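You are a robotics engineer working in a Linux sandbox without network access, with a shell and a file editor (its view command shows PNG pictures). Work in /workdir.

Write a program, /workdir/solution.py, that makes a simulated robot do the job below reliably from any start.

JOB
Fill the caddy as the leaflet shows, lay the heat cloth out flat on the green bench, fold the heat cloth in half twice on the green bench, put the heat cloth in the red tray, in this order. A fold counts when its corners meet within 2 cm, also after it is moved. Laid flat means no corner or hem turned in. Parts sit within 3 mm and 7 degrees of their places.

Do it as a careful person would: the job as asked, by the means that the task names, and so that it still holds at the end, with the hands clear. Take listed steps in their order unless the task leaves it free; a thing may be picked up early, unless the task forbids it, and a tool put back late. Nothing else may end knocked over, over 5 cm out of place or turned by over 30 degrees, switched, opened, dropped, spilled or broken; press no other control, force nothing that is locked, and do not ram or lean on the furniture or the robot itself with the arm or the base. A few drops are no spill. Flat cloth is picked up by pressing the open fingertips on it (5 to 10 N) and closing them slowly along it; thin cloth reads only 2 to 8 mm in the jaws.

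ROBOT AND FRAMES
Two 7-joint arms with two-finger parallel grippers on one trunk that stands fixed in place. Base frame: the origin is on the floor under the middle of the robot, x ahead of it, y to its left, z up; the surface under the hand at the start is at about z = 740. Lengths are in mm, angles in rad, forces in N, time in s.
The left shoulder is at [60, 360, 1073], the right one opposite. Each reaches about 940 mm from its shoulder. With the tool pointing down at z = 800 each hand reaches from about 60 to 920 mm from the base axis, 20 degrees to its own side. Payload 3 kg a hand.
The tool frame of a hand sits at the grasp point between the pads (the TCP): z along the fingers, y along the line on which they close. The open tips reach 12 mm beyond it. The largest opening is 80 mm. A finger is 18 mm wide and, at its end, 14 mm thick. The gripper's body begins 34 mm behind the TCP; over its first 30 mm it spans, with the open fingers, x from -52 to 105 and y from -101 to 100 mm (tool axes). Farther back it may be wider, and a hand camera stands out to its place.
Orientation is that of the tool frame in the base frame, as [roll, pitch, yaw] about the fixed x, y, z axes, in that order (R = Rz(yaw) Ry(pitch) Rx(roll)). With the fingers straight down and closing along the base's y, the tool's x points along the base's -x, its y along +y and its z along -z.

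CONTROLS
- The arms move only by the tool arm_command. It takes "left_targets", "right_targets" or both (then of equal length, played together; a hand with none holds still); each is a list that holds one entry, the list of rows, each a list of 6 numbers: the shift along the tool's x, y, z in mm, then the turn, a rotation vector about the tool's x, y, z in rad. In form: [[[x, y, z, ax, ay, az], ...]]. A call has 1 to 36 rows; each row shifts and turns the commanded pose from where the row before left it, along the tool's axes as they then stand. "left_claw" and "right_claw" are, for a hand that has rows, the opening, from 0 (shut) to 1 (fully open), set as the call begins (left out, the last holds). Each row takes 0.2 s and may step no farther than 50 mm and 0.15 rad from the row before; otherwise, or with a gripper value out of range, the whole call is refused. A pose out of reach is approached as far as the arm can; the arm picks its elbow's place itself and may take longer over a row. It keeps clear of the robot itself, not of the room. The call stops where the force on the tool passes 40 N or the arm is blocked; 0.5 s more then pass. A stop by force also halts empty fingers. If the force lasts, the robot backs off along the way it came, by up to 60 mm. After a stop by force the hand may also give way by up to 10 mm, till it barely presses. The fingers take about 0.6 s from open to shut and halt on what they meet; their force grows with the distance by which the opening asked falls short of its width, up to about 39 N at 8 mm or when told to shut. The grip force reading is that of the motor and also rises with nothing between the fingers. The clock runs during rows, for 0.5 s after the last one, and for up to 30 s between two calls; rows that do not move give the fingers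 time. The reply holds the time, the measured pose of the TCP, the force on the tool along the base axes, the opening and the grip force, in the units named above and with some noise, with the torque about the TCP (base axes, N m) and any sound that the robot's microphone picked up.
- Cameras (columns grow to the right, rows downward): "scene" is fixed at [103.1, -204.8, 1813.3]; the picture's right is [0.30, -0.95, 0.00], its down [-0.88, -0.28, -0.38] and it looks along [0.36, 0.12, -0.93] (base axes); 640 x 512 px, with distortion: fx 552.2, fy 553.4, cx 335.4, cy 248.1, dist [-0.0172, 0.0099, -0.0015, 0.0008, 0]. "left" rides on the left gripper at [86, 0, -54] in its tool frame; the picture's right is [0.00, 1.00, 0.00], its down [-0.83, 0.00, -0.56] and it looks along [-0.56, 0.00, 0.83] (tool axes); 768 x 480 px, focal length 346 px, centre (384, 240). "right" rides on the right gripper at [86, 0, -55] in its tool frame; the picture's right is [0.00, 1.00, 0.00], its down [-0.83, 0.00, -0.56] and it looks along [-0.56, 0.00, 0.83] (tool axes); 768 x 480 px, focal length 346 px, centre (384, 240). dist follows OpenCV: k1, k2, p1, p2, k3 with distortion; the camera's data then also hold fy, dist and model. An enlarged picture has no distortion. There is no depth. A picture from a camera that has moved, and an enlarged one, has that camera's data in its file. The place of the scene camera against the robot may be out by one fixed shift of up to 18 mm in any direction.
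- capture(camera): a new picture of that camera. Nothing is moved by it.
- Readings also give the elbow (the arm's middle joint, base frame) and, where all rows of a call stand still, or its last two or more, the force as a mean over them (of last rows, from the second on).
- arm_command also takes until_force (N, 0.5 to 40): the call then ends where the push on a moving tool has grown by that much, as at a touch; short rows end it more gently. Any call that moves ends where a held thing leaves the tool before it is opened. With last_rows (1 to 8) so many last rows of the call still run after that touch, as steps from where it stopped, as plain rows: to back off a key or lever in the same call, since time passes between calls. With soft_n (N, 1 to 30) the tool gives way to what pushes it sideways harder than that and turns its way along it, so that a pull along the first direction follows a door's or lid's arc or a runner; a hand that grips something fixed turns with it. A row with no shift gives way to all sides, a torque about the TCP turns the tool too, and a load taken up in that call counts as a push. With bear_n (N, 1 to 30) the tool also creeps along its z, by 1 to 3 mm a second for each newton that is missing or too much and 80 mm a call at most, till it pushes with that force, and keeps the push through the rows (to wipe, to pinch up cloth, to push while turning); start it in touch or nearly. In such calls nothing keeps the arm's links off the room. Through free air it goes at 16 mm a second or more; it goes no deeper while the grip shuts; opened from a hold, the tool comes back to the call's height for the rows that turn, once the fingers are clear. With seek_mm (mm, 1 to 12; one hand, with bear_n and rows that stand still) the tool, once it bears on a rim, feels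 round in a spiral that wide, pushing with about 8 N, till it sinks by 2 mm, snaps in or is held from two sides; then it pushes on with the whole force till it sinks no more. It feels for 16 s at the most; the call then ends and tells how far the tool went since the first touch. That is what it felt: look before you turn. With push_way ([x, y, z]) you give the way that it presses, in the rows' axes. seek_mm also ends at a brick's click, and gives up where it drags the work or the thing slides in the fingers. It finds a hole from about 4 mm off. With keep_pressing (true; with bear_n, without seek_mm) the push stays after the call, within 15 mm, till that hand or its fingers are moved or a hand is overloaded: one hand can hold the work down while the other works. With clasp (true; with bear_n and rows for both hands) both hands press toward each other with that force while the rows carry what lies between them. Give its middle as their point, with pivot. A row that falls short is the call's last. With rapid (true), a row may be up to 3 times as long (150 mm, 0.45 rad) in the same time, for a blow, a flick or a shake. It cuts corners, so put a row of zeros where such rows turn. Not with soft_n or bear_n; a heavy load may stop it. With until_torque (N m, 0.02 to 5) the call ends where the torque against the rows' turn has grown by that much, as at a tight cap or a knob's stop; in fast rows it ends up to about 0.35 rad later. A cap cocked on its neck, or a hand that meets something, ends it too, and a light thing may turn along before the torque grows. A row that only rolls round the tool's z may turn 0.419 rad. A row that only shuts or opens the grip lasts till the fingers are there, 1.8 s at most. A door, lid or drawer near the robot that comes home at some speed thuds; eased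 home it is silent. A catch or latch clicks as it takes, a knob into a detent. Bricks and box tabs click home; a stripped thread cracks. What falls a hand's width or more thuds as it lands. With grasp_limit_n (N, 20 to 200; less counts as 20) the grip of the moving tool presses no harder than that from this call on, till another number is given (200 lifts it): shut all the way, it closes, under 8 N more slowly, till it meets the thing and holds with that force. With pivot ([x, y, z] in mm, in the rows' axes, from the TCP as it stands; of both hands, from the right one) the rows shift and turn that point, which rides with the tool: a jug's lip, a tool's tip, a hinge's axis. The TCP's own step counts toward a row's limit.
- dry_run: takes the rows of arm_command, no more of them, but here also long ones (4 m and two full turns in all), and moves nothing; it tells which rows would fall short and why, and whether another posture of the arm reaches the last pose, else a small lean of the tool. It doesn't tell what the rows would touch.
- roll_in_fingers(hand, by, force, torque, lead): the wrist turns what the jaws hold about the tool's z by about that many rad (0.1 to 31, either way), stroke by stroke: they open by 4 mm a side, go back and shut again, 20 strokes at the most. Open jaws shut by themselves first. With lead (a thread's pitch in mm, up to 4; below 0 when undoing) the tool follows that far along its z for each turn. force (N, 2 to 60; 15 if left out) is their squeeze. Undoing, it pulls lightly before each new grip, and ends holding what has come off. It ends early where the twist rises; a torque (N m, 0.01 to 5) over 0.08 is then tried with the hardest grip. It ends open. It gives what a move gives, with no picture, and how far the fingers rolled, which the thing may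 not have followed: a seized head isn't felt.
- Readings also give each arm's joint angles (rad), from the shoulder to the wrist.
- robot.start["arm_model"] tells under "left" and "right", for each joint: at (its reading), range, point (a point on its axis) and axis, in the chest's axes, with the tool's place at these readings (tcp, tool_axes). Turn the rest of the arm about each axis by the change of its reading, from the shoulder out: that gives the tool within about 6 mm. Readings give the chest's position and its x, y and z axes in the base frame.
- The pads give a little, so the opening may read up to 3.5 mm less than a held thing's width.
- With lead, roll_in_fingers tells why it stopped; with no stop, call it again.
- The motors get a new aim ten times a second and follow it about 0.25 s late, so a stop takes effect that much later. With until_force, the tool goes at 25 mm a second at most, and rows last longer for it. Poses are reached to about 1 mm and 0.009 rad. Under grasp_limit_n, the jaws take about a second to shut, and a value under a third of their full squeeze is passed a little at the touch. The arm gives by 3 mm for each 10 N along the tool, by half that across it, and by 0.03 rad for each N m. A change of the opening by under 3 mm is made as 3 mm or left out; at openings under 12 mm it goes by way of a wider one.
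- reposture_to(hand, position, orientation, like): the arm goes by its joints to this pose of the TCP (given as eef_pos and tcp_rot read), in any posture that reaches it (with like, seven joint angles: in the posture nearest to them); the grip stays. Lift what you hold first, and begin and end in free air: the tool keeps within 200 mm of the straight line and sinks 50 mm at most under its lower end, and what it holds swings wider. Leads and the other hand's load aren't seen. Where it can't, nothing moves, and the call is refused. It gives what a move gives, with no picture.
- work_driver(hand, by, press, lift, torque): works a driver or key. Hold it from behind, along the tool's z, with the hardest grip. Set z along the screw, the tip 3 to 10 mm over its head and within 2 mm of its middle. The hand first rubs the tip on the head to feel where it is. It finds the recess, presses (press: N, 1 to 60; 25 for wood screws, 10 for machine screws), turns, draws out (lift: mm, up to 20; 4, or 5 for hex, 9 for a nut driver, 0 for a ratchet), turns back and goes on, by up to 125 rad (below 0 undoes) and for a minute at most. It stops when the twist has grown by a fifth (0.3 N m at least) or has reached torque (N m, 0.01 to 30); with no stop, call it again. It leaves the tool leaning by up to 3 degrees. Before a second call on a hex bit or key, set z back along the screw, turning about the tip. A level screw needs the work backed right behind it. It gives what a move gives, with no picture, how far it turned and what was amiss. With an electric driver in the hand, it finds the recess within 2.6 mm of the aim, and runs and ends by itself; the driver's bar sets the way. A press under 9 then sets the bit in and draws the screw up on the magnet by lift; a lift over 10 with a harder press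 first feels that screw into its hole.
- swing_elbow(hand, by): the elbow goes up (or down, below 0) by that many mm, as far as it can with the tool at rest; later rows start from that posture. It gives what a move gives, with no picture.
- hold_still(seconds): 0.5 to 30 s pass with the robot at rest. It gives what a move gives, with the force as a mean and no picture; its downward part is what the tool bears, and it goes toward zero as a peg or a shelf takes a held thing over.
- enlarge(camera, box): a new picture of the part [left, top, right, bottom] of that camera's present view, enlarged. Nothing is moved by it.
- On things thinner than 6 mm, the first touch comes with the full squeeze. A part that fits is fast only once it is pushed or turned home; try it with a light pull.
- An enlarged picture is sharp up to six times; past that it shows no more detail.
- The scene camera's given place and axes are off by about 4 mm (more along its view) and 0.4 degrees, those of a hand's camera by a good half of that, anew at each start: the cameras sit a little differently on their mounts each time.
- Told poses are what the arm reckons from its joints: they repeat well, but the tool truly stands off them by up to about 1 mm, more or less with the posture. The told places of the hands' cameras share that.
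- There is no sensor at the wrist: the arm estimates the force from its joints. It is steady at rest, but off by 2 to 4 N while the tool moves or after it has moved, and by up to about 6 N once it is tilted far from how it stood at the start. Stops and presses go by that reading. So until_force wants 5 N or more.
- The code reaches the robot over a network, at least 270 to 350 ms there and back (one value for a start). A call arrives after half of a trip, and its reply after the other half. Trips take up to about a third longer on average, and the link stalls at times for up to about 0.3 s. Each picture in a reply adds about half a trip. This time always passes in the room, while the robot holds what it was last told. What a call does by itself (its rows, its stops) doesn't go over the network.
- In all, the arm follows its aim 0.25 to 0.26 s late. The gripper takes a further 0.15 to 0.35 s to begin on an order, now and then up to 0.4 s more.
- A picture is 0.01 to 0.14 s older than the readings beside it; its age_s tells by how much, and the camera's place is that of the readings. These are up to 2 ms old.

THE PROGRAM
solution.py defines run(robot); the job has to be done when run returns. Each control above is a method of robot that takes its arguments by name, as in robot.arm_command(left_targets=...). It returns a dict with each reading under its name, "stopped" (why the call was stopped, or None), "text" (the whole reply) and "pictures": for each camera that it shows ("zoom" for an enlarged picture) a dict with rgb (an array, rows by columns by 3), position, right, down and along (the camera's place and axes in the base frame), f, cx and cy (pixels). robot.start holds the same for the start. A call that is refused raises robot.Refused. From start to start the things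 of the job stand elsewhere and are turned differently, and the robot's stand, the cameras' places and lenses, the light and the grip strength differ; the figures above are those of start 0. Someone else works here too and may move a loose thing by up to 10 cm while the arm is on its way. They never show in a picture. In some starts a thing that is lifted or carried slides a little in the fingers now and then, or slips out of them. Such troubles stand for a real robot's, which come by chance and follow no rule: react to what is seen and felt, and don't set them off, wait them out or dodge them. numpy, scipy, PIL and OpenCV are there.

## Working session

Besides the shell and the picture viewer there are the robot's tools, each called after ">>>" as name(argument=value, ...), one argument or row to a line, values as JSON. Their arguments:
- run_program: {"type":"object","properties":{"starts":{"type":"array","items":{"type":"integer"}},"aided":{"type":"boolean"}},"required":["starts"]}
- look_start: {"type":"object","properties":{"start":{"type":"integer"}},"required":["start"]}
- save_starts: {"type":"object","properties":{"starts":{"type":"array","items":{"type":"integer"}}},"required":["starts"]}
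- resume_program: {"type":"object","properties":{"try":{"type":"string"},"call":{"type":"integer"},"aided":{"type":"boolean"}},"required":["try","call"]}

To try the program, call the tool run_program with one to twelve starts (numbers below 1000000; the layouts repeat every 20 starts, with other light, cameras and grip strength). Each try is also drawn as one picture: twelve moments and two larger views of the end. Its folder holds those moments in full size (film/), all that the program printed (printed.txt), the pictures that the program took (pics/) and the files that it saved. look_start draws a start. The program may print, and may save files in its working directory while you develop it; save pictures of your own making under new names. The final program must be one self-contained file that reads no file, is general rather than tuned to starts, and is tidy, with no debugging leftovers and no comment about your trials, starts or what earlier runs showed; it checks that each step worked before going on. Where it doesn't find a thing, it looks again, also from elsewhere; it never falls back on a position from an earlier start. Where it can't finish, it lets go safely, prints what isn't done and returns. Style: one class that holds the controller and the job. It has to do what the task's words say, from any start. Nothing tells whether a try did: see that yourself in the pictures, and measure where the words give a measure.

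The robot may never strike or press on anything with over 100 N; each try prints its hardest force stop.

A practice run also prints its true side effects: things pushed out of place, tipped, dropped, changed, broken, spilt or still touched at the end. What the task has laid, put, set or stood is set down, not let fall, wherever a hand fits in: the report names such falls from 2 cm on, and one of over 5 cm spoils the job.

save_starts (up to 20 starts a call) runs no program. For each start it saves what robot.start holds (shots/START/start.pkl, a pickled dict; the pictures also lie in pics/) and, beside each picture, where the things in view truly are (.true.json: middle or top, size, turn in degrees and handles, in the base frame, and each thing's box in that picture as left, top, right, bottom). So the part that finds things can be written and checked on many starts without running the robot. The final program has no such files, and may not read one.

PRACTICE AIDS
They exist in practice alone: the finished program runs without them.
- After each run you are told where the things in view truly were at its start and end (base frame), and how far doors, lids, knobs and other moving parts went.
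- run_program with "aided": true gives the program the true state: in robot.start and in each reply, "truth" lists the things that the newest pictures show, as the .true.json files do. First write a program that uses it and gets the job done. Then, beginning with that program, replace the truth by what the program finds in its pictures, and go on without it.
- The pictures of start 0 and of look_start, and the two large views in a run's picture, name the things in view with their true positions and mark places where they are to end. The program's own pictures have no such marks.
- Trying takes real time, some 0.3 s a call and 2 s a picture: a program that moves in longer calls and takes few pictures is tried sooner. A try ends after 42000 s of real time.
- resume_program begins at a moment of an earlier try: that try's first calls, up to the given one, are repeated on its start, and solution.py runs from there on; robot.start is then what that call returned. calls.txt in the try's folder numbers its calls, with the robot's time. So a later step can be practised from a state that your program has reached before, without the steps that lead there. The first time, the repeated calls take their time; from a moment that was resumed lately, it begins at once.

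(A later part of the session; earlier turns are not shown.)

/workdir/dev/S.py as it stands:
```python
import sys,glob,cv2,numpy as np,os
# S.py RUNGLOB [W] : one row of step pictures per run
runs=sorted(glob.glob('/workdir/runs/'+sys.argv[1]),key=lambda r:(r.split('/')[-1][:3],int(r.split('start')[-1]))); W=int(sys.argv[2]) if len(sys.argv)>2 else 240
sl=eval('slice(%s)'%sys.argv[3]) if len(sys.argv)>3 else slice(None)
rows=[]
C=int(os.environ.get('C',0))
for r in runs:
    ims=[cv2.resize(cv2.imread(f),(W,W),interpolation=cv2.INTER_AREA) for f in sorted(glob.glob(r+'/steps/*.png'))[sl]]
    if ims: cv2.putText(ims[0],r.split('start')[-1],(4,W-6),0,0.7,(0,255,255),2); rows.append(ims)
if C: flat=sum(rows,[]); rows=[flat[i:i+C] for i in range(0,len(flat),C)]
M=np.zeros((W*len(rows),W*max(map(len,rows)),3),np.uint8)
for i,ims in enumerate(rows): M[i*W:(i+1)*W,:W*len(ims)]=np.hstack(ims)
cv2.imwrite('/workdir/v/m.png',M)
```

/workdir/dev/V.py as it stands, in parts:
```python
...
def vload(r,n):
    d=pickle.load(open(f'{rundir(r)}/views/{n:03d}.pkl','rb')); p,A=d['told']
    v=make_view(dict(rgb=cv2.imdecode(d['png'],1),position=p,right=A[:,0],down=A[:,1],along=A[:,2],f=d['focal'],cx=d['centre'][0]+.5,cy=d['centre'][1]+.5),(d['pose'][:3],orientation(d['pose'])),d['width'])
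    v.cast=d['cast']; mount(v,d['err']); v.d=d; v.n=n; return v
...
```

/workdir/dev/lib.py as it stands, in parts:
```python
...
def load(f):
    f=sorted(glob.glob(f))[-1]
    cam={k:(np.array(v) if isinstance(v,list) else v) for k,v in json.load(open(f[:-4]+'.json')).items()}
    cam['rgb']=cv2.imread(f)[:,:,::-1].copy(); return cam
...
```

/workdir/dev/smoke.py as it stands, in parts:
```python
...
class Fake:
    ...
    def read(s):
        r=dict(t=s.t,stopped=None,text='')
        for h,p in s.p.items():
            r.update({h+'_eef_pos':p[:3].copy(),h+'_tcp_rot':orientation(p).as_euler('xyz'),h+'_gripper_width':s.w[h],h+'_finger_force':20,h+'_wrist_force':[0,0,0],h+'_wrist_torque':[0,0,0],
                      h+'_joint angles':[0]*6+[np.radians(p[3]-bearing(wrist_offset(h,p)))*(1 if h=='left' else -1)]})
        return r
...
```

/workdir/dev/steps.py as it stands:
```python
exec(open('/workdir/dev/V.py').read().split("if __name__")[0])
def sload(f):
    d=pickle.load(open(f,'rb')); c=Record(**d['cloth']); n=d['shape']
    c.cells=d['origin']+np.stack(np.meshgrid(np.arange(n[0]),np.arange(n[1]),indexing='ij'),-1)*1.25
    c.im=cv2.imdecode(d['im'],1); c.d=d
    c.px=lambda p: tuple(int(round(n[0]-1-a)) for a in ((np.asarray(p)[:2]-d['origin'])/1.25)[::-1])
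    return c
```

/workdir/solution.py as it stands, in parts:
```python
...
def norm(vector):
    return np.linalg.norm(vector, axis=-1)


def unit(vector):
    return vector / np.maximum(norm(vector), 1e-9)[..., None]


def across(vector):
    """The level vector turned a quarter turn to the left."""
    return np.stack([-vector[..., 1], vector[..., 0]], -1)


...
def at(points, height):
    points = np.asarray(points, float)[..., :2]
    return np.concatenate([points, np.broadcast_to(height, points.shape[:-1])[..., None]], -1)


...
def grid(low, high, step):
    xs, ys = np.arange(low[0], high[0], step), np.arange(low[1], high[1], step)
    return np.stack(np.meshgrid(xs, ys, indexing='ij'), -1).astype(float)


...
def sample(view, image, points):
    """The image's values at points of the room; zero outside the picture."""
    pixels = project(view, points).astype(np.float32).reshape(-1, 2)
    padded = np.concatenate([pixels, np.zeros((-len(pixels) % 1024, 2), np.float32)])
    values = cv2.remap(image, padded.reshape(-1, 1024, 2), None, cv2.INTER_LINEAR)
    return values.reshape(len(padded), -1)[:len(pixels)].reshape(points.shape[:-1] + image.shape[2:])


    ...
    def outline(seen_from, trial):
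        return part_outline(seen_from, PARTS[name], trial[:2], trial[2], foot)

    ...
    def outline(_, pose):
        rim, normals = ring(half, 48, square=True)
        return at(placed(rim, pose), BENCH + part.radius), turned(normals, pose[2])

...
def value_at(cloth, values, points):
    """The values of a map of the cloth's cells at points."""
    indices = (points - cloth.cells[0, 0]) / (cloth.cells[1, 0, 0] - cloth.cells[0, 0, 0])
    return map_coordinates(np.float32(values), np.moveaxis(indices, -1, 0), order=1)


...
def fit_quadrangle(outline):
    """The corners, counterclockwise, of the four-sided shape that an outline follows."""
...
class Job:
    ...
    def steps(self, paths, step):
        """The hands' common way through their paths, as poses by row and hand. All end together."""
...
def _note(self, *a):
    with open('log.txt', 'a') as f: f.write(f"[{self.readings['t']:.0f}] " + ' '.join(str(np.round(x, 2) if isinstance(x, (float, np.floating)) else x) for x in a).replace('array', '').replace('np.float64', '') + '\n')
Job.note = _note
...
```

```bash
cd /workdir && r=$(ls -d runs/* | tail -1); echo $r; grep -v "STEP\|cloth (\|pressed" $r/log.txt | cut -c1-200 | tr -d "'"; C=4 python dev/S.py "${r:5:3}*" 330
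```

```text
runs/077_start116
[421] aligned left [0.29 0.44]
[445] fold to [590. -70.  45.]
[463] pinch [(right, (755.5), 2.5, 23.0), (left, (754.6), 2.9, 4.6)]
[466] folding [2.9, 2.5] (, [10, 22])
[470] folding [2.9, 2.5] (, [9, 22])
[474] folding [2.9, 2.5] (, [7, 13])
[476] folding [2.9, 2.5] (, [7, 8])
[480] let go (, [7, 8])
[486] ironed [((754.8), ([-1.1,  1. ,  3.9])), ((754.6), ([-0.5, -0.6,  1.3]))] (, [7, 7])
[507] FOLDED 330.0 [164.22 168.05 335.1  341.06] [3.77 8.36 1.23 1.43] (, [7, 8])
[521] fold to [530. -90. -30.]
[545] pinch [(right, (755.6), 3.6, 23.1)]
[565] pinch [(right, (755.5), 2.1, 22.8)]
[575] grip (stopped in row 2 (right hand): the held thing left the tool; the commanded pose is now the measured one, [(right, ([618.7, -45.3, 754.8]), ([-1. , -1. ,  2.1]), 14.3)])
[578] pinch [(right, (756.1), 11.1, 23.0)]
[593] pinch [(right, (754.9), 2.1, 22.9)]
[612] pinch [(right, (755.6), 3.4, 23.4)]
[622] grip (stopped in row 2 (right hand): the held thing left the tool; the commanded pose is now the measured one, [(right, ([572.5, -91.4, 754.7]), ([-0.5, -0.6,  1.4]), 12.6)])
[625] pinch [(right, (755.7), 12.6, 16.6)]
[637] grip (stopped in row 2 (right hand): the held thing left the tool; the commanded pose is now the measured one, [(right, ([ 543.3, -119.9,  755.5]), ([-0.5,  0.5,  2.5]), 12.8)])
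[640] pinch [(right, (756.1), 12.4, 23.3)]
[657] pinch [(left, (757.3), 10.9, 21.2)]
[661] folding [4.2, 12.4] ([[0, 0, 46], [19, -32, 64], [41, -11, 25], [67, 52, 0]], [116])
[665] folding [4.2, 12.4] (, [36, 48])
[668] folding [4.2, 12.4] (, [22, 52])
[670] folding [5.9, 12.4] (, [23, 48])
[675] let go (, [25, 49])
[680] ironed [((762.8), ([-3. ,  4. , 14.4])), ((760.8), ([-2.2,  2.1, 12.8]))] (, [22, 49])
[686] move ([stopped in row 6 (right hand): the held thing left the tool; the commanded pose is now the measured one], [(right, ([ 521., -275.,  930.,   72.,   -0.,    0.]), ([ 521., -275.,  930.,
[703] FOLDED 165.0 [137.49 149.04 176.07 208.06] [29.04 23.07 28.82 28.53] ([[556, -114, 742], [602, -194, 741], [589, -127, 741], [555, -45, 741]], [35, 68, 69, 89, 92, 156])
[703] UNFINISHED the cloth is not folded and in the tray
[703] end
```

View /workdir/v/m.png

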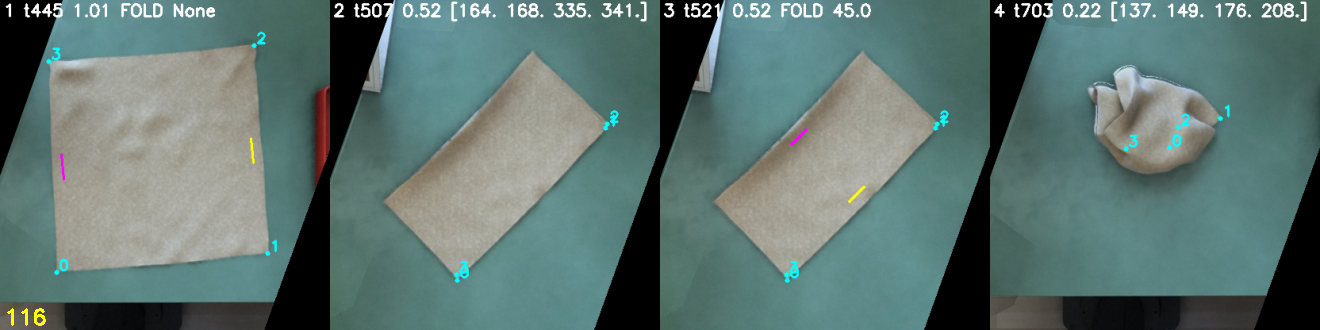

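```bash
cd /workdir; ls runs/062*/steps; cat > /tmp/b.py <<'E'
import sys,glob,pickle; sys.path[:0]=['/workdir','/workdir/dev']
from solution import *
exec(open('/workdir/dev/steps.py').read())
ims=[]
for f in ['062_start116/steps/02','073_start116/steps/03','077_start116/steps/03']:
    c=sload(f'/workdir/runs/{f}.pkl'); t=np.array(c.d['truth']['own_corners'])[:,:2]
    u=unit(t[1]+t[2]-t[0]-t[3]); v=across(u); mid=t.mean(0)
    uv=lambda p: np.c_[(p-mid)@u,(p-mid)@v].round(1).tolist()
    q=fit_quadrangle(c.outline); print(f,'truth',uv(t),'quad',uv(q))
    o=np.array(uv(c.outline))
    print('  ends by v',[(vv,o[(abs(o[:,1]-vv)<4)&(o[:,0]<0),0].min().round(),o[(abs(o[:,1]-vv)<4)&(o[:,0]>0),0].max().round()) for vv in (10,40,80,120,145,155)])
    for uu in (-100,0,100): print('  h',uu,[int(value_at(c,c.heights,(mid+u*uu+v*vv)[None])[0]) for vv in range(90,176,7)], o[(abs(o[:,0]-uu)<4),1].max())
E
python /tmp/b.py | sed 's/np.float64//g'
```

```text
01.pkl
01.png
02.pkl
02.png
03.pkl
03.png
062_start116/steps/02 truth [[-170.2, -2.2], [165.0, -1.8], [171.3, 1.8], [-166.0, 2.2]] quad [[-168.2, -5.9], [174.5, -5.6], [168.4, 161.3], [-164.2, 162.9]]
  ends by v [(10, (-168.0), (174.0)), (40, (-167.0), (172.0)), (80, (-166.0), (172.0)), (120, (-166.0), (170.0)), (145, (-165.0), (168.0)), (155, (-164.0), (168.0))]
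  h -100 [3, 3, 2, 3, 3, 3, 3, 3, 4, 6, 9, 9, 1] 164.3
  h 0 [2, 3, 3, 3, 3, 4, 6, 8, 10, 13, 13, 13, 25] 159.8
  h 100 [4, 3, 4, 3, 2, 3, 4, 4, 5, 9, 11, 12, 7] 163.0
073_start116/steps/03 truth [[-169.7, -4.2], [164.8, -1.4], [170.4, 1.4], [-165.4, 4.2]] quad [[-166.9, -8.0], [173.3, -5.1], [171.4, 158.3], [-163.6, 159.5]]
  ends by v [(10, (-168.0), (173.0)), (40, (-166.0), (172.0)), (80, (-165.0), (173.0)), (120, (-165.0), (172.0)), (145, (-164.0), (170.0)), (155, (-164.0), (170.0))]
  h -100 [3, 2, 1, 2, 2, 3, 3, 3, 7, 10, 13, 11, 0] 160.7
  h 0 [1, 2, 2, 1, 1, 3, 4, 5, 10, 17, 17, 22, 31] 157.7
  h 100 [2, 2, 2, 2, 2, 1, 3, 4, 7, 13, 15, 15, 11] 158.8
077_start116/steps/03 truth [[-170.1, -3.2], [164.4, -1.7], [170.8, 1.7], [-165.1, 3.2]] quad [[-167.5, -5.9], [173.6, -5.1], [170.8, 159.1], [-164.3, 162.1]]
  ends by v [(10, (-168.0), (174.0)), (40, (-166.0), (172.0)), (80, (-165.0), (172.0)), (120, (-165.0), (172.0)), (145, (-165.0), (171.0)), (155, (-166.0), (171.0))]
  h -100 [3, 3, 2, 3, 4, 3, 4, 4, 7, 10, 15, 14, 8] 162.1
  h 0 [2, 2, 2, 3, 4, 4, 5, 7, 11, 15, 17, 13, 25] 158.8
  h 100 [5, 5, 5, 4, 3, 2, 4, 5, 7, 12, 15, 14, 4] 160.8
```

```bash
cd /workdir && sed -n 1,14p dev/V.py; cat > /tmp/b.py <<'E'
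import sys,glob,pickle; sys.path[:0]=['/workdir','/workdir/dev']
from solution import *
exec(open('/workdir/dev/steps.py').read())
rows=[]
for st in ('01','03'):
    c=sload(f'/workdir/runs/077_start116/steps/{st}.pkl'); t=np.array(c.d['truth']['own_corners'])
    for n in (c.d['view']-2,c.d['view']):
        v=vload(f'/workdir/runs/077_start116/views/{n:03d}.pkl') if 'vload' in globals() else load(f'/workdir/runs/077_start116/views/{n:03d}.pkl')
        print(n,v.position.round(),v.focal)
        ims=[]
        for p in t:
            g=grid(p[:2]-20,p[:2]+20,0.2); im=np.clip(sample(v,v.rgb,at(g,p[2]+0.8)),0,255).astype(np.uint8)[::-1,::-1].copy()
            for q in t: cv2.circle(im,tuple(int(a) for a in (100-(q[:2]-p[:2])*5)[::-1]),2,(255,0,0),-1)
            for q in c.outline[norm(c.outline-p[:2])<30]: cv2.circle(im,tuple(int(a) for a in (100-(q-p[:2])*5)[::-1]),1,(0,0,255),-1)
            ims.append(im)
        rows.append(np.hstack(ims))
cv2.imwrite('/workdir/v/m.png',np.vstack([np.hstack(rows[:2]),np.hstack(rows[2:])])[...,::-1])
E
python /tmp/b.py
```

```text
import sys,glob,pickle,time,os
sys.path.insert(0,'/workdir/dev')
for _f in sorted(glob.glob('/workdir/src/[123]*.py')): exec(open(_f).read())
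np.set_printoptions(precision=2,suppress=True,linewidth=200)
def rundir(r): return sorted(glob.glob(f'/workdir/runs/{r}'))[-1] if glob.glob(f'/workdir/runs/{r}') else sorted(glob.glob(f'/workdir/runs/{r}*'))[-1]
def vload(r,n):
    d=pickle.load(open(f'{rundir(r)}/views/{n:03d}.pkl','rb')); p,A=d['told']
    v=make_view(dict(rgb=cv2.imdecode(d['png'],1),position=p,right=A[:,0],down=A[:,1],along=A[:,2],f=d['focal'],cx=d['centre'][0]+.5,cy=d['centre'][1]+.5),(d['pose'][:3],orientation(d['pose'])),d['width'])
    v.cast=d['cast']; mount(v,d['err']); v.d=d; v.n=n; return v
def nviews(r): return len(glob.glob(f'{rundir(r)}/views/*.pkl'))
def sheet(ims,cols,W,name='/workdir/v/m.png'):
    ims=[cv2.resize(np.clip(i,0,255).astype(np.uint8),(W,int(i.shape[0]*W/i.shape[1])),interpolation=cv2.INTER_AREA) for i in ims]; H=max(i.shape[0] for i in ims)
    M=np.zeros((H*((len(ims)+cols-1)//cols),W*cols,3),np.uint8)
    for k,i in enumerate(ims): M[k//cols*H:k//cols*H+i.shape[0],k%cols*W:(k%cols+1)*W]=i if i.ndim==3 else i[...,None]Traceback (most recent call last):
  File "/tmp/b.py", line 8, in <module>
    v=vload(f'/workdir/runs/077_start116/views/{n:03d}.pkl') if 'vload' in globals() else load(f'/workdir/runs/077_start116/views/{n:03d}.pkl')
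      ~~~~~^^^^^^^^^^^^^^^^^^^^^^^^^^^^^^^^^^^^^^^^^^^^^^^^^
TypeError: vload() missing 1 required positional argument: 'n'
```

```bash
cd /workdir && ls && wc -l src/*.py && cat src/70_fold.py
```

```text
__pycache__
build.sh
data
dev
pics
runs
shots
solution.py
src
start0
v
  501 src/10_vision.py
  160 src/20_hand.py
  148 src/30_cloth_vision.py
  200 src/35_cloth_plans.py
  167 src/40_control.py
  298 src/50_caddy.py
  271 src/60_cloth.py
  169 src/70_fold.py
 1914 total

    # ------------------------------------------------------------ folding the cloth

    def pinch_doubled(self, plan):
        """Take both layers of a cloth that is folded once. True if both hands have them.

        On open cloth a pinch raises only the upper layer, but at the crease it raises both. So one
        hand pinches its way from the crease to the hems, always on the ridge that its last pinch left.
        """
        (closed, at_crease), (loose, at_hems) = plan.poses.items()
        self.park(closed)
        reached, share, opening = -0.12, 0.0, 42
        for _ in range(9):
            place = at_crease[:2] + (at_hems - at_crease)[:2] * share
            pose = bench_pose(loose, place, at_hems[3], 0, opening, self.obstacles())[0]
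            if pose is None or share == 1:
                pose = np.r_[place, at_hems[2:]]
            height = max(self.pose(loose)[2], pose[2] + 13)
            self.move({loose: [raised(self.pose(loose), height), raised(pose, height)]}, step=12, opening=opening, rest=1)
            if self.pinch({loose: pose}, {loose: 6}) and self.width(loose) > 3.3:
                if share == 1:
                    break
                reached, share, opening = share, min(share + 0.34, 1), 34
            else:
                share = (reached + share) / 2
            self.grip([loose], opening, rows=2)
        else:
            return False
        self.reach(closed, at_crease + (0, 0, 30, 0, 0, 0), 960, opening)
        return bool(self.pinch({closed: at_crease}, {closed: 8}))

    def plan_laying(self, plan, width, wish, room_at):
        """The pose near a wished one at which the arms can lay the fold, and their paths; or None twice."""
        for place in resting_places(room_at, width, np.array(wish)):
            paths = folding_paths(plan, place, 2 if width == CLOTH else 3.5)
            if all(strain(hand, path).max() < 0 and clearance(path[2:], 40, self.obstacles()).min() > 8
                   for hand, path in paths.items()) and self.can_follow(paths):
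                return place, paths
        return None, None

    def fold(self, cloth, crease, wish, room_at):
        """Fold the cloth in half: lift it by its middle line and lay the hanging halves down together.

        Gives the pose at which it was laid, which points at the new crease; None if that failed.
        """
        hands = list(SHOULDERS)
        plan = self.approach(fold_plans(cloth, crease, self.obstacles()))
        self.show(cloth, plan, f'FOLD {crease}')
        if plan is None:
            return None
        place, paths = self.plan_laying(plan, CLOTH if crease is None else CLOTH / 2, wish, room_at)
        if place is None:
            return None
        self.note('fold to', place)
        if not (len(self.pinch(plan.poses, dict.fromkeys(hands, 4))) == 2 if crease is None else self.pinch_doubled(plan)):
            self.release(hands)
            return None
        for first, last, step, rest in ((0, 1, 15, 0), (1, 3, 30, 4), (3, 5, 35, 0), (5, 7, 18, 0)):
            arrived = self.move({hand: path[first:last] for hand, path in paths.items()}, step=step, rest=rest)
            self.note('folding', [self.width(h) for h in hands], self.truth())
            if last < 7 and not (arrived and all(map(self.has_cloth, hands))):
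                self.put_cloth_down()
                return None
        self.grip(hands, 30, rows=2)
        self.move({hand: path[7] for hand, path in paths.items()}, step=5)
        self.note('let go', self.truth())
        self.grip(hands, 0, rows=2)
        self.move({hand: path[8:] for hand, path in paths.items()}, step=3, rest=2)
        self.note('ironed', [(self.pose(h)[2].round(1), self.force(h)) for h in hands], self.truth())
        self.rise(hands)
        return place

    def is_folded(self, cloth, length):
        """Whether the cloth is a neat rectangle of half its width and the given length."""
        corners = fit_quadrangle(cloth.outline)
        sides = np.sort(norm(np.roll(corners, -1, 0) - corners))
        self.note('FOLDED', length, sides, KDTree(cloth.outline).query(corners)[0], self.truth())
        self.show(cloth, None, f'{sides.round()}')
        return bool(np.all(np.abs(sides - np.repeat((CLOTH / 2, length), 2) - 3) < 25))

    def stow(self, cloth, crease):
        """Scoop the folded cloth up by the middle of its last crease and draw it into the tray."""
        corners = fit_quadrangle(cloth.outline)
        middles = (corners + np.roll(corners, -1, 0)) / 2
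        index = (middles @ heading(crease)).argmax()
        inward = across(unit(corners[index - 3] - corners[index]))
        pinch = Record(place=middles[index] + inward * 18, along=bearing(inward) - 90, opening=40, roll=4.0, kind='scoop')
        plan = self.approach([plan for plan in pinch_plans([pinch], self.obstacles()) if 'right' in plan.poses])
        self.show(cloth, plan, 'STOW')
        if plan is None or not self.touch(plan.poses, {'right': 10}):
            return False
        self.grip(['right'], None, rows=3, bear_n=6)
        pose = self.pose('right')
        for opening in (33, 26, 19):  # the inner finger stays where it is; the outer one pushes all layers up
            pose = pose + np.r_[inward * 3.5, 0, 0, 0, 0]
            self.move({'right': raised(pose, self.pose('right')[2])}, step=2, opening=opening, rest=1, bear_n=6)
            self.note('scoop', self.pose('right')[2], self.width('right'), self.nv + 1); self.look('right', at(pose, BENCH + 10), 75)
        self.shut_on_ridge({'right': pose})
        self.look('right', at(pose, BENCH + 10), 75)
        if not self.has_cloth('right') or self.width('right') < 4:
            self.release(['right'])
            return False
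        toward = bearing(self.tray[:2] - pose[:2])
        angle = toward + wrap(self.tray[2] - toward, 90)
        path = [raised(pose, 800), pose + (0, 0, 190, 0, 0, 0)] + [
            tool_pose(placed((ahead, 0), (*self.tray[:2], angle)), height, pose[3] + wrap(angle - bearing(-inward)))
            for ahead, height in ((-170, 940), (-170, 912), (-60, 872), (55, 775), (70, 765))]
        for part, step in ((path[:2], 12), (path[2:4], 22), (path[4:], 18)):
            self.move({'right': part}, step=step, rest=2)
            self.note('stowing', self.width('right'), self.truth())
            if not self.has_cloth('right'):
                return False
        self.release(['right'], 30)
        return True

    def slide_tray(self, goal):
        """Push the tray sideways to a place, by its left wall, with the open fingers."""
        shift = turned(goal[:2] - self.tray[:2], -self.tray[2])[1]
        if abs(shift) < 15:
            return
        way = np.sign(shift)
        start, end, clear = (tool_pose(placed((0, 113 - 11 * way + y), self.tray), BENCH + 26, self.tray[2] + 90)
                             for y in (-20 * way, shift, shift - 8 * way))
        self.park('left')
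        self.reach('right', raised(start, 830), 950, 70)
        if self.move({'right': start}, step=5, until_force=10):
            self.move({'right': [end, clear]}, step=8)
        self.rise(['right'])
        self.see_tray()
        self.note('tray', self.tray, goal)

    def fold_twice(self, cloth, tray_place):
        """Make both folds, the second clear of the tray's place. Gives the cloth and its last crease, or None."""
        def room_beside_tray(cells):
            return np.minimum(self.free_room(cells), gap(box(tray_place, (-115, -115), (115, 115)), cells))

        crease = None
        for length, wish, room_at in ((CLOTH, (480, -60, 45), self.free_room),
                                      (CLOTH / 2, (480, -80, -30), room_beside_tray)):
            place = self.fold(cloth, crease, wish, room_at)
            if place is None:
                return None
            cloth, crease = self.see_cloth(place[:2]), place[2]
            if not self.is_folded(cloth, length):
                return None
        return cloth, crease

    def tidy_cloth(self):
        """Spread the cloth, fold it twice and put it in the tray. After a mishap, spread it anew."""
        self.see_tray()
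        for hand in SHOULDERS:
            self.align_camera(hand)
        self.see_tray()
        self.home = self.tray
        if work_square(self.free_room, self.obstacles())[1] < 32:
            self.slide_tray(placed((0, -90), self.tray))
        self.square, room = work_square(self.free_room, self.obstacles())
        self.note('square', self.square, room, self.tray)
        cloth = self.spread_cloth(14)
        save_state(self)
        self.finish(cloth)

    def finish(self, cloth):
        folded = self.fold_twice(cloth, self.home)
        self.slide_tray(self.home)
        if folded and self.stow(*folded):
            if self.is_folded(self.see_cloth(self.tray[:2]), CLOTH / 2):
                return
        raise Unfinished('the cloth is not folded and in the tray')
```

```bash
cd /workdir && cat src/60_cloth.py
```

```text
    # ------------------------------------------------------------ handling the cloth

    def free_room(self, cells):
        """How far places are from the things on the bench and from its edge."""
        return np.minimum(self.room_at(cells), -gap(self.bench, cells))

    def spot_cloth(self):
        """The rough place of the cloth, from wide views."""
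        cells = grid((150, -700), (1000, 700), 5)
        views = [self.look_from(place, 1230) for place in ((520, 150), (520, -80))]
        for view, thing in product(views, self.things()):
            hide(view, thing)
        mask = largest(heap(views, cells) & (gap(self.bench, cells) < -10))
        return cells[mask].mean(0) if mask.any() else self.tray[:2]

    def see_tray(self):
        """Measure the tray's place again, with the right camera."""
        views = [self.look_from(self.tray[:2] + shift, 1230, hand='right') for shift in ((30, 250), (30, 0))]
        self.cameras['right'].cast = views[0].cast = views[1].cast = colour_cast(views)
        self.tray = find_tray(views, find_bench(views))

    def align_camera(self, hand):
        """Correct the place of a hand's camera, by looking down at the bench both ways round."""
        place = (SHOULDERS[hand][:2] + (420, 0)) * (1, 0.45)
        yaw = bearing(place - SHOULDERS[hand][:2])
        views = [self.look_from(place, 1230, 34, yaw + turn, hand=hand) for turn in (90, -90)]
        shift = mounting_shift(views, grid(place - 300, place + 300, 1.5))
        self.note('aligned', hand, shift)
        self.cameras[hand].error[:2] += shift

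    def see_cloth(self, place):
        """The cloth from three places above it. Follows it if it is not where it was expected."""
        for _ in range(4):
            hand, yaw = ('left', 70) if norm(place - self.tray[:2]) > 170 else ('right', -70)
            views = [self.look_from(place + turned(offset, yaw), 1230, 34, yaw, at(place, BENCH), 235, hand)
                     for offset in ((105, -60), (105, 60), (30, 0))]
            for view, thing in product(views, self.things()):
                hide(view, thing)
            cells = grid(place - 260, place + 260, 1.25)
            cloth = find_cloth(views, cells, gap(self.bench, cells) < -3)
            self.note('cloth', cloth and (cloth.centre, cloth.share))
            if cloth is None:
                place = self.spot_cloth()
                continue
            cloth.views = views
            middle = (cloth.outline.min(0) + cloth.outline.max(0)) / 2
            if norm(middle - place) < 20 or norm(cloth.outline - place).max() < 250:
                break
            place = middle
        if cloth is None:
            raise Unfinished('the cloth was not found')
        return cloth

    def has_cloth(self, hand):
        return 0.9 < self.width(hand) < 25 and self.readings[hand + '_finger_force'] > 2.5

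    def approach(self, plans):
        """Bring the open hands over the pinches of the first plan that the arms can follow, and give it."""
        for hand in SHOULDERS:
            self.park(hand)
        for plan in plans:
            paths = {hand: self.way(hand, self.pose(hand), raised(pose, 880), 960) for hand, pose in plan.poses.items()}
            if self.can_follow({hand: np.vstack([paths[hand], pose]) for hand, pose in plan.poses.items()}):
                if self.move(paths, opening={hand: pinch.opening for hand, pinch in plan.pinches.items()}, rest=1):
                    return plan
                for hand in SHOULDERS:
                    self.park(hand)
        return None

    def touch(self, poses, heights):
        """Lower hands over the cloth's heights to their poses on the bench, the last bit slowly."""
        def above(rises):
            return {hand: [pose + (0, 0, rise, 0, 0, 0) for rise in rises(hand)] for hand, pose in poses.items()}

        if not self.move(above(lambda hand: [8 + heights[hand]]), step=15):
            return False
        self.move(above(lambda hand: [4, 2.8, 1.8, 0.8, 0, -0.6, -1.2]), step=4, until_force=25)
        return True

    def pinch(self, poses, heights):
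        """Raise a ridge of cloth between the pressed fingertips, ease off and shut them on it.

        Gives the hands that then hold it.
        """
        if not self.touch(poses, heights):
            return []
        self.grip(poses, None, rows=3, bear_n=7)
        pressed = {hand: self.pose(hand) for hand in poses}
        self.note('pressed', [(h, self.pose(h)[2].round(1), self.force(h)) for h in poses])
        self.grip(poses, np.clip(0.42 * min(map(self.width, poses)), 14, 17), rows=2, bear_n=7)
        self.shut_on_ridge(pressed)
        return [hand for hand in poses if self.has_cloth(hand)]

    def shut_on_ridge(self, pressed):
        """Rise a little from the poses at which the hands bore down, and shut them."""
        rise = 2.0 if self.readings['stopped'] else 4.1  # a stop has already taken the give out of the arms
        self.move({hand: pose + (0, 0, rise, 0, 0, 0) for hand, pose in pressed.items()}, step=4, rest=2)
        self.grip(pressed, 0, rows=2)
        self.note('pinch', [(h, self.pose(h)[2].round(1), self.width(h), self.readings[h + '_finger_force']) for h in pressed])

    def take_cloth(self, cloth, plan):
        """Make the pinches of a plan; where one misses, try a wider one further in. Gives the hands that hold."""
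        poses = plan.poses
        heights = {hand: 0.6 * height_near(cloth, pose[:2], 25) for hand, pose in poses.items()}
        self.note('kinds', {hand: pinch.kind for hand, pinch in plan.pinches.items()})
        hands = self.pinch(poses, heights)
        missed = {hand: pose for hand, pose in poses.items() if hand not in hands}
        if missed:
            self.move({hand: raised(self.pose(hand), pose[2] + 15 + heights[hand]) for hand, pose in missed.items()}, step=8)
            self.grip(missed, 50, rows=3)
            self.note('kinds', {hand: 'retry' for hand in missed})
            again = {hand: bench_pose(hand, pose[:2] + unit(cloth.centre - pose[:2]) * 22, pose[3], 0, 50, self.obstacles())[0] for hand, pose in missed.items()}
            if all(pose is not None for pose in again.values()):
                hands += self.pinch(again, heights)
        return hands

    def release(self, hands, opening=36):
        """Let go of the cloth and rise from it slowly."""
        self.grip(hands, opening, rows=2)
        self.rise(hands)

    def rise(self, hands):
        self.move({hand: [self.pose(hand) + (0, 0, 15, 0, 0, 0)] for hand in hands}, step=5)
        self.move({hand: [raised(self.pose(hand), 900)] for hand in hands}, step=22)

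    def line(self):
        """The middle between the hands, the direction square to the line that joins them, and their distance."""
        left, right = self.pose('left'), self.pose('right')
        return (left + right)[:2] / 2, bearing(left - right) - 90, norm((left - right)[:2])

    def swing(self, stations, **options):
        """Lead both hands, facing each other, through stations (x, y, height, direction, distance)."""
        middle, angle, span = self.line()
        stations = np.vstack([np.r_[middle, self.pose('left')[2], angle, span], stations])
        paths = {hand: [] for hand in SHOULDERS}
        for index, (start, end) in enumerate(zip(stations, stations[1:])):
            count = int(max(norm(end[:3] - start[:3]) / 90, abs(end[3] - start[3]) / 15)) + 1
            for share in np.arange(1, count + 1) / count:
                for hand, pose in facing(start + (end - start) * share).items():
                    if index == 0:
                        pose[3:] += (1 - share) * (self.pose(hand) - facing(start)[hand])[3:]
                    paths[hand].append(pose)
        return self.move(paths, **options)

    def lay_with_both(self, way, flip):
        """Lift the cloth by two points, stretch it, and lay it on the work square along a way (1 or -1)."""
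        middle, angle, span = self.line()
        span = min(span, max(span - 20, 150))
        if not self.move({hand: raised(self.pose(hand), max(860, self.pose(hand)[2])) for hand in SHOULDERS}, step=22):
            return
        x, y, turn = self.square
        self.swing([(*(middle + (x, y)) / 2, 1050, angle, span), (x, y, HANG, turn, span)], rest=1)
        self.note('hanging', self.line(), [(self.width(h), self.force(h)) for h in SHOULDERS])
        if not all(map(self.has_cloth, SHOULDERS)):
            return
        loose = self.swing([(x, y, HANG, turn, CLOTH - 2 * INSET + 8)], step=2.5, until_force=6)
        span = self.line()[2] - (0 if loose else 12)
        self.note('taut', span, [(self.width(h), self.force(h)) for h in SHOULDERS])
        if not all(map(self.has_cloth, SHOULDERS)):
            return
        ahead = heading(turn) * way
        for reach in range(125 if flip else 147, 0, -12):
            end = facing((*(self.square[:2] + ahead * reach), 0, turn, span))
            ends = {hand: bench_pose(hand, pose[:2], pose[3], 0, 40, self.obstacles())[0] for hand, pose in end.items()}
            if all(pose is not None for pose in ends.values()):
                break
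        else:
            raise Unfinished('there is no room to lay the cloth out')
        end = self.square[:2] + ahead * reach
        for run in range(380, 320, -10):
            hem = np.array([end - ahead * run + across(ahead) * side for side in range(-165, 166, 33)])
            if self.room_at(hem).min() > 5:
                break
        start = (*(end - ahead * run), 1075, turn, span)
        self.note('lay', way, reach, run)
        self.swing([(*start[:2], HANG - 15, turn, span), start], step=30, rest=3)
        paths = {hand: [] for hand in SHOULDERS}
        for share in (0.25, 0.5, 0.75):
            for hand, pose in facing((*(end - ahead * (run - (run - 10) * share)), 1075 - 310 * share, turn, span)).items():
                paths[hand].append(pose)
        for hand, pose in ends.items():
            paths[hand].append(pose + np.r_[-10 * ahead, 13, 0, 0, 0])
        if self.move(paths):
            self.move({hand: pose + (0, 0, 5, 0, 0, 0) for hand, pose in ends.items()}, step=10)
            self.note('laid', [self.width(h) for h in SHOULDERS])
            self.release(list(SHOULDERS))

    def lay_with_one(self, hand):
        """Lift the cloth by one point and lay it along a diagonal of the work square."""
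        self.park(OTHER[hand])
        side = 1 if hand == 'left' else -1
        ahead = heading(self.square[2] + 45 * side)
        for reach in range(190, 0, -15):
            end = self.square[:2] + ahead * reach
            pose = bench_pose(hand, end, bearing(ahead), 0, 40, self.obstacles())[0]
            if pose is not None:
                break
        else:
            raise Unfinished('there is no room to lay the cloth out')
        now = self.pose(hand)
        self.move({hand: raised(now, max(860, now[2]))}, step=22)
        self.move({hand: [air_pose(hand, (now[:2] + self.square[:2]) / 2, 1100, now[3]), air_pose(hand, self.square[:2], 1200, pose[3])]
                   + [air_pose(hand, end - ahead * 400, 1200, pose[3])]}, rest=3)
        self.move({hand: [air_pose(hand, end - ahead * 400 * share, 765 + 435 * share, pose[3]) for share in (0.75, 0.5, 0.25)]
                   + [pose + (0, 0, 13, 0, 0, 0)]})
        self.move({hand: pose + (0, 0, 5, 0, 0, 0)}, step=10)
        self.note('laid one', hand, self.width(hand))
        self.release([hand])

    def put_cloth_down(self):
        """If the cloth is still held, lay it out with one hand."""
        holding = list(filter(self.has_cloth, SHOULDERS))
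        if holding:
            self.grip(holding[1:] or [OTHER[holding[0]]], 50, rows=2)
            self.lay_with_one(holding[0])

    def stroke(self, cloth, flaw):
        """Stroke outward over a flaw with shut fingers. That opens what is turned in on top."""
        plan = self.approach(stroke_plans(cloth, flaw, self.obstacles()))
        if plan is None:
            return
        self.show(cloth, plan, f'stroke {flaw.depth:.0f}')
        if self.touch(plan.poses, dict.fromkeys(plan.poses, 4)):
            self.note('pinned', [(h, self.pose(h)[2].round(1), self.force(h)) for h in plan.poses])
            self.move({plan.hand: self.pose(plan.hand) + plan.stroke}, step=6)
            self.note('stroked', [(h, self.pose(h)[2].round(1), self.force(h)) for h in plan.poses])
        self.rise(plan.poses)

    def relay(self, cloth, flip, missed):
        """Take the cloth by its tips and lay it out, turned over if asked. False if a pinch missed."""
        tips = find_tips(cloth)
        for tip in tips:
            tip.likeness *= 0.5 ** sum(norm(tip.place - spot) < 45 for spot in missed)
        plan = self.approach(spreading_plans(cloth, tips, self.obstacles()))
        if plan is None:
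            raise Unfinished('the cloth is out of reach')
        self.show(cloth, plan, ('FLIP ' if flip else '') + ' '.join(p.kind[:2] for h, p in sorted(plan.pinches.items())))
        hands = self.take_cloth(cloth, plan)
        if len(hands) < len(plan.poses) and len(missed) < 4:
            missed += [pinch.place for hand, pinch in plan.pinches.items() if hand not in hands]
            self.release(list(plan.poses))
            return False
        if len(hands) == 2:
            middle, angle, _ = self.line()
            self.lay_with_both(1 if ((middle - cloth.centre) @ heading(angle) > 0) != flip else -1, flip)
        self.put_cloth_down()
        return True

    def spread_cloth(self, rounds=30):
        """Lay the cloth out and stroke it smooth till it lies flat.

        What stroking does not open is turned in underneath; then the cloth is laid the other side up.
        """
        place, missed, stroked = self.spot_cloth(), [], []
        for _ in range(rounds):
            cloth = self.see_cloth(place)
            place, flaws = cloth.centre, find_flaws(cloth)
            self.note('flaws', [(f.place.round(), round(f.depth), round(f.height, 1)) for f in flaws])
            if not flaws:
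                self.show(cloth, None, 'FLAT')
                return cloth
            nearly = cloth.share > 0.8 and max(flaw.depth for flaw in flaws) < 75
            fresh = [flaw for flaw in flaws if not any(
                norm(flaw.place - old.place) < 30 and flaw.depth > 0.7 * old.depth for old in stroked)]
            if nearly and fresh and len(stroked) < 8:
                stroked.append(fresh[0])
                self.stroke(cloth, fresh[0])
            elif self.relay(cloth, nearly, missed):
                place, missed, stroked = self.square[:2], [], []
        raise Unfinished('the cloth could not be laid flat')
```

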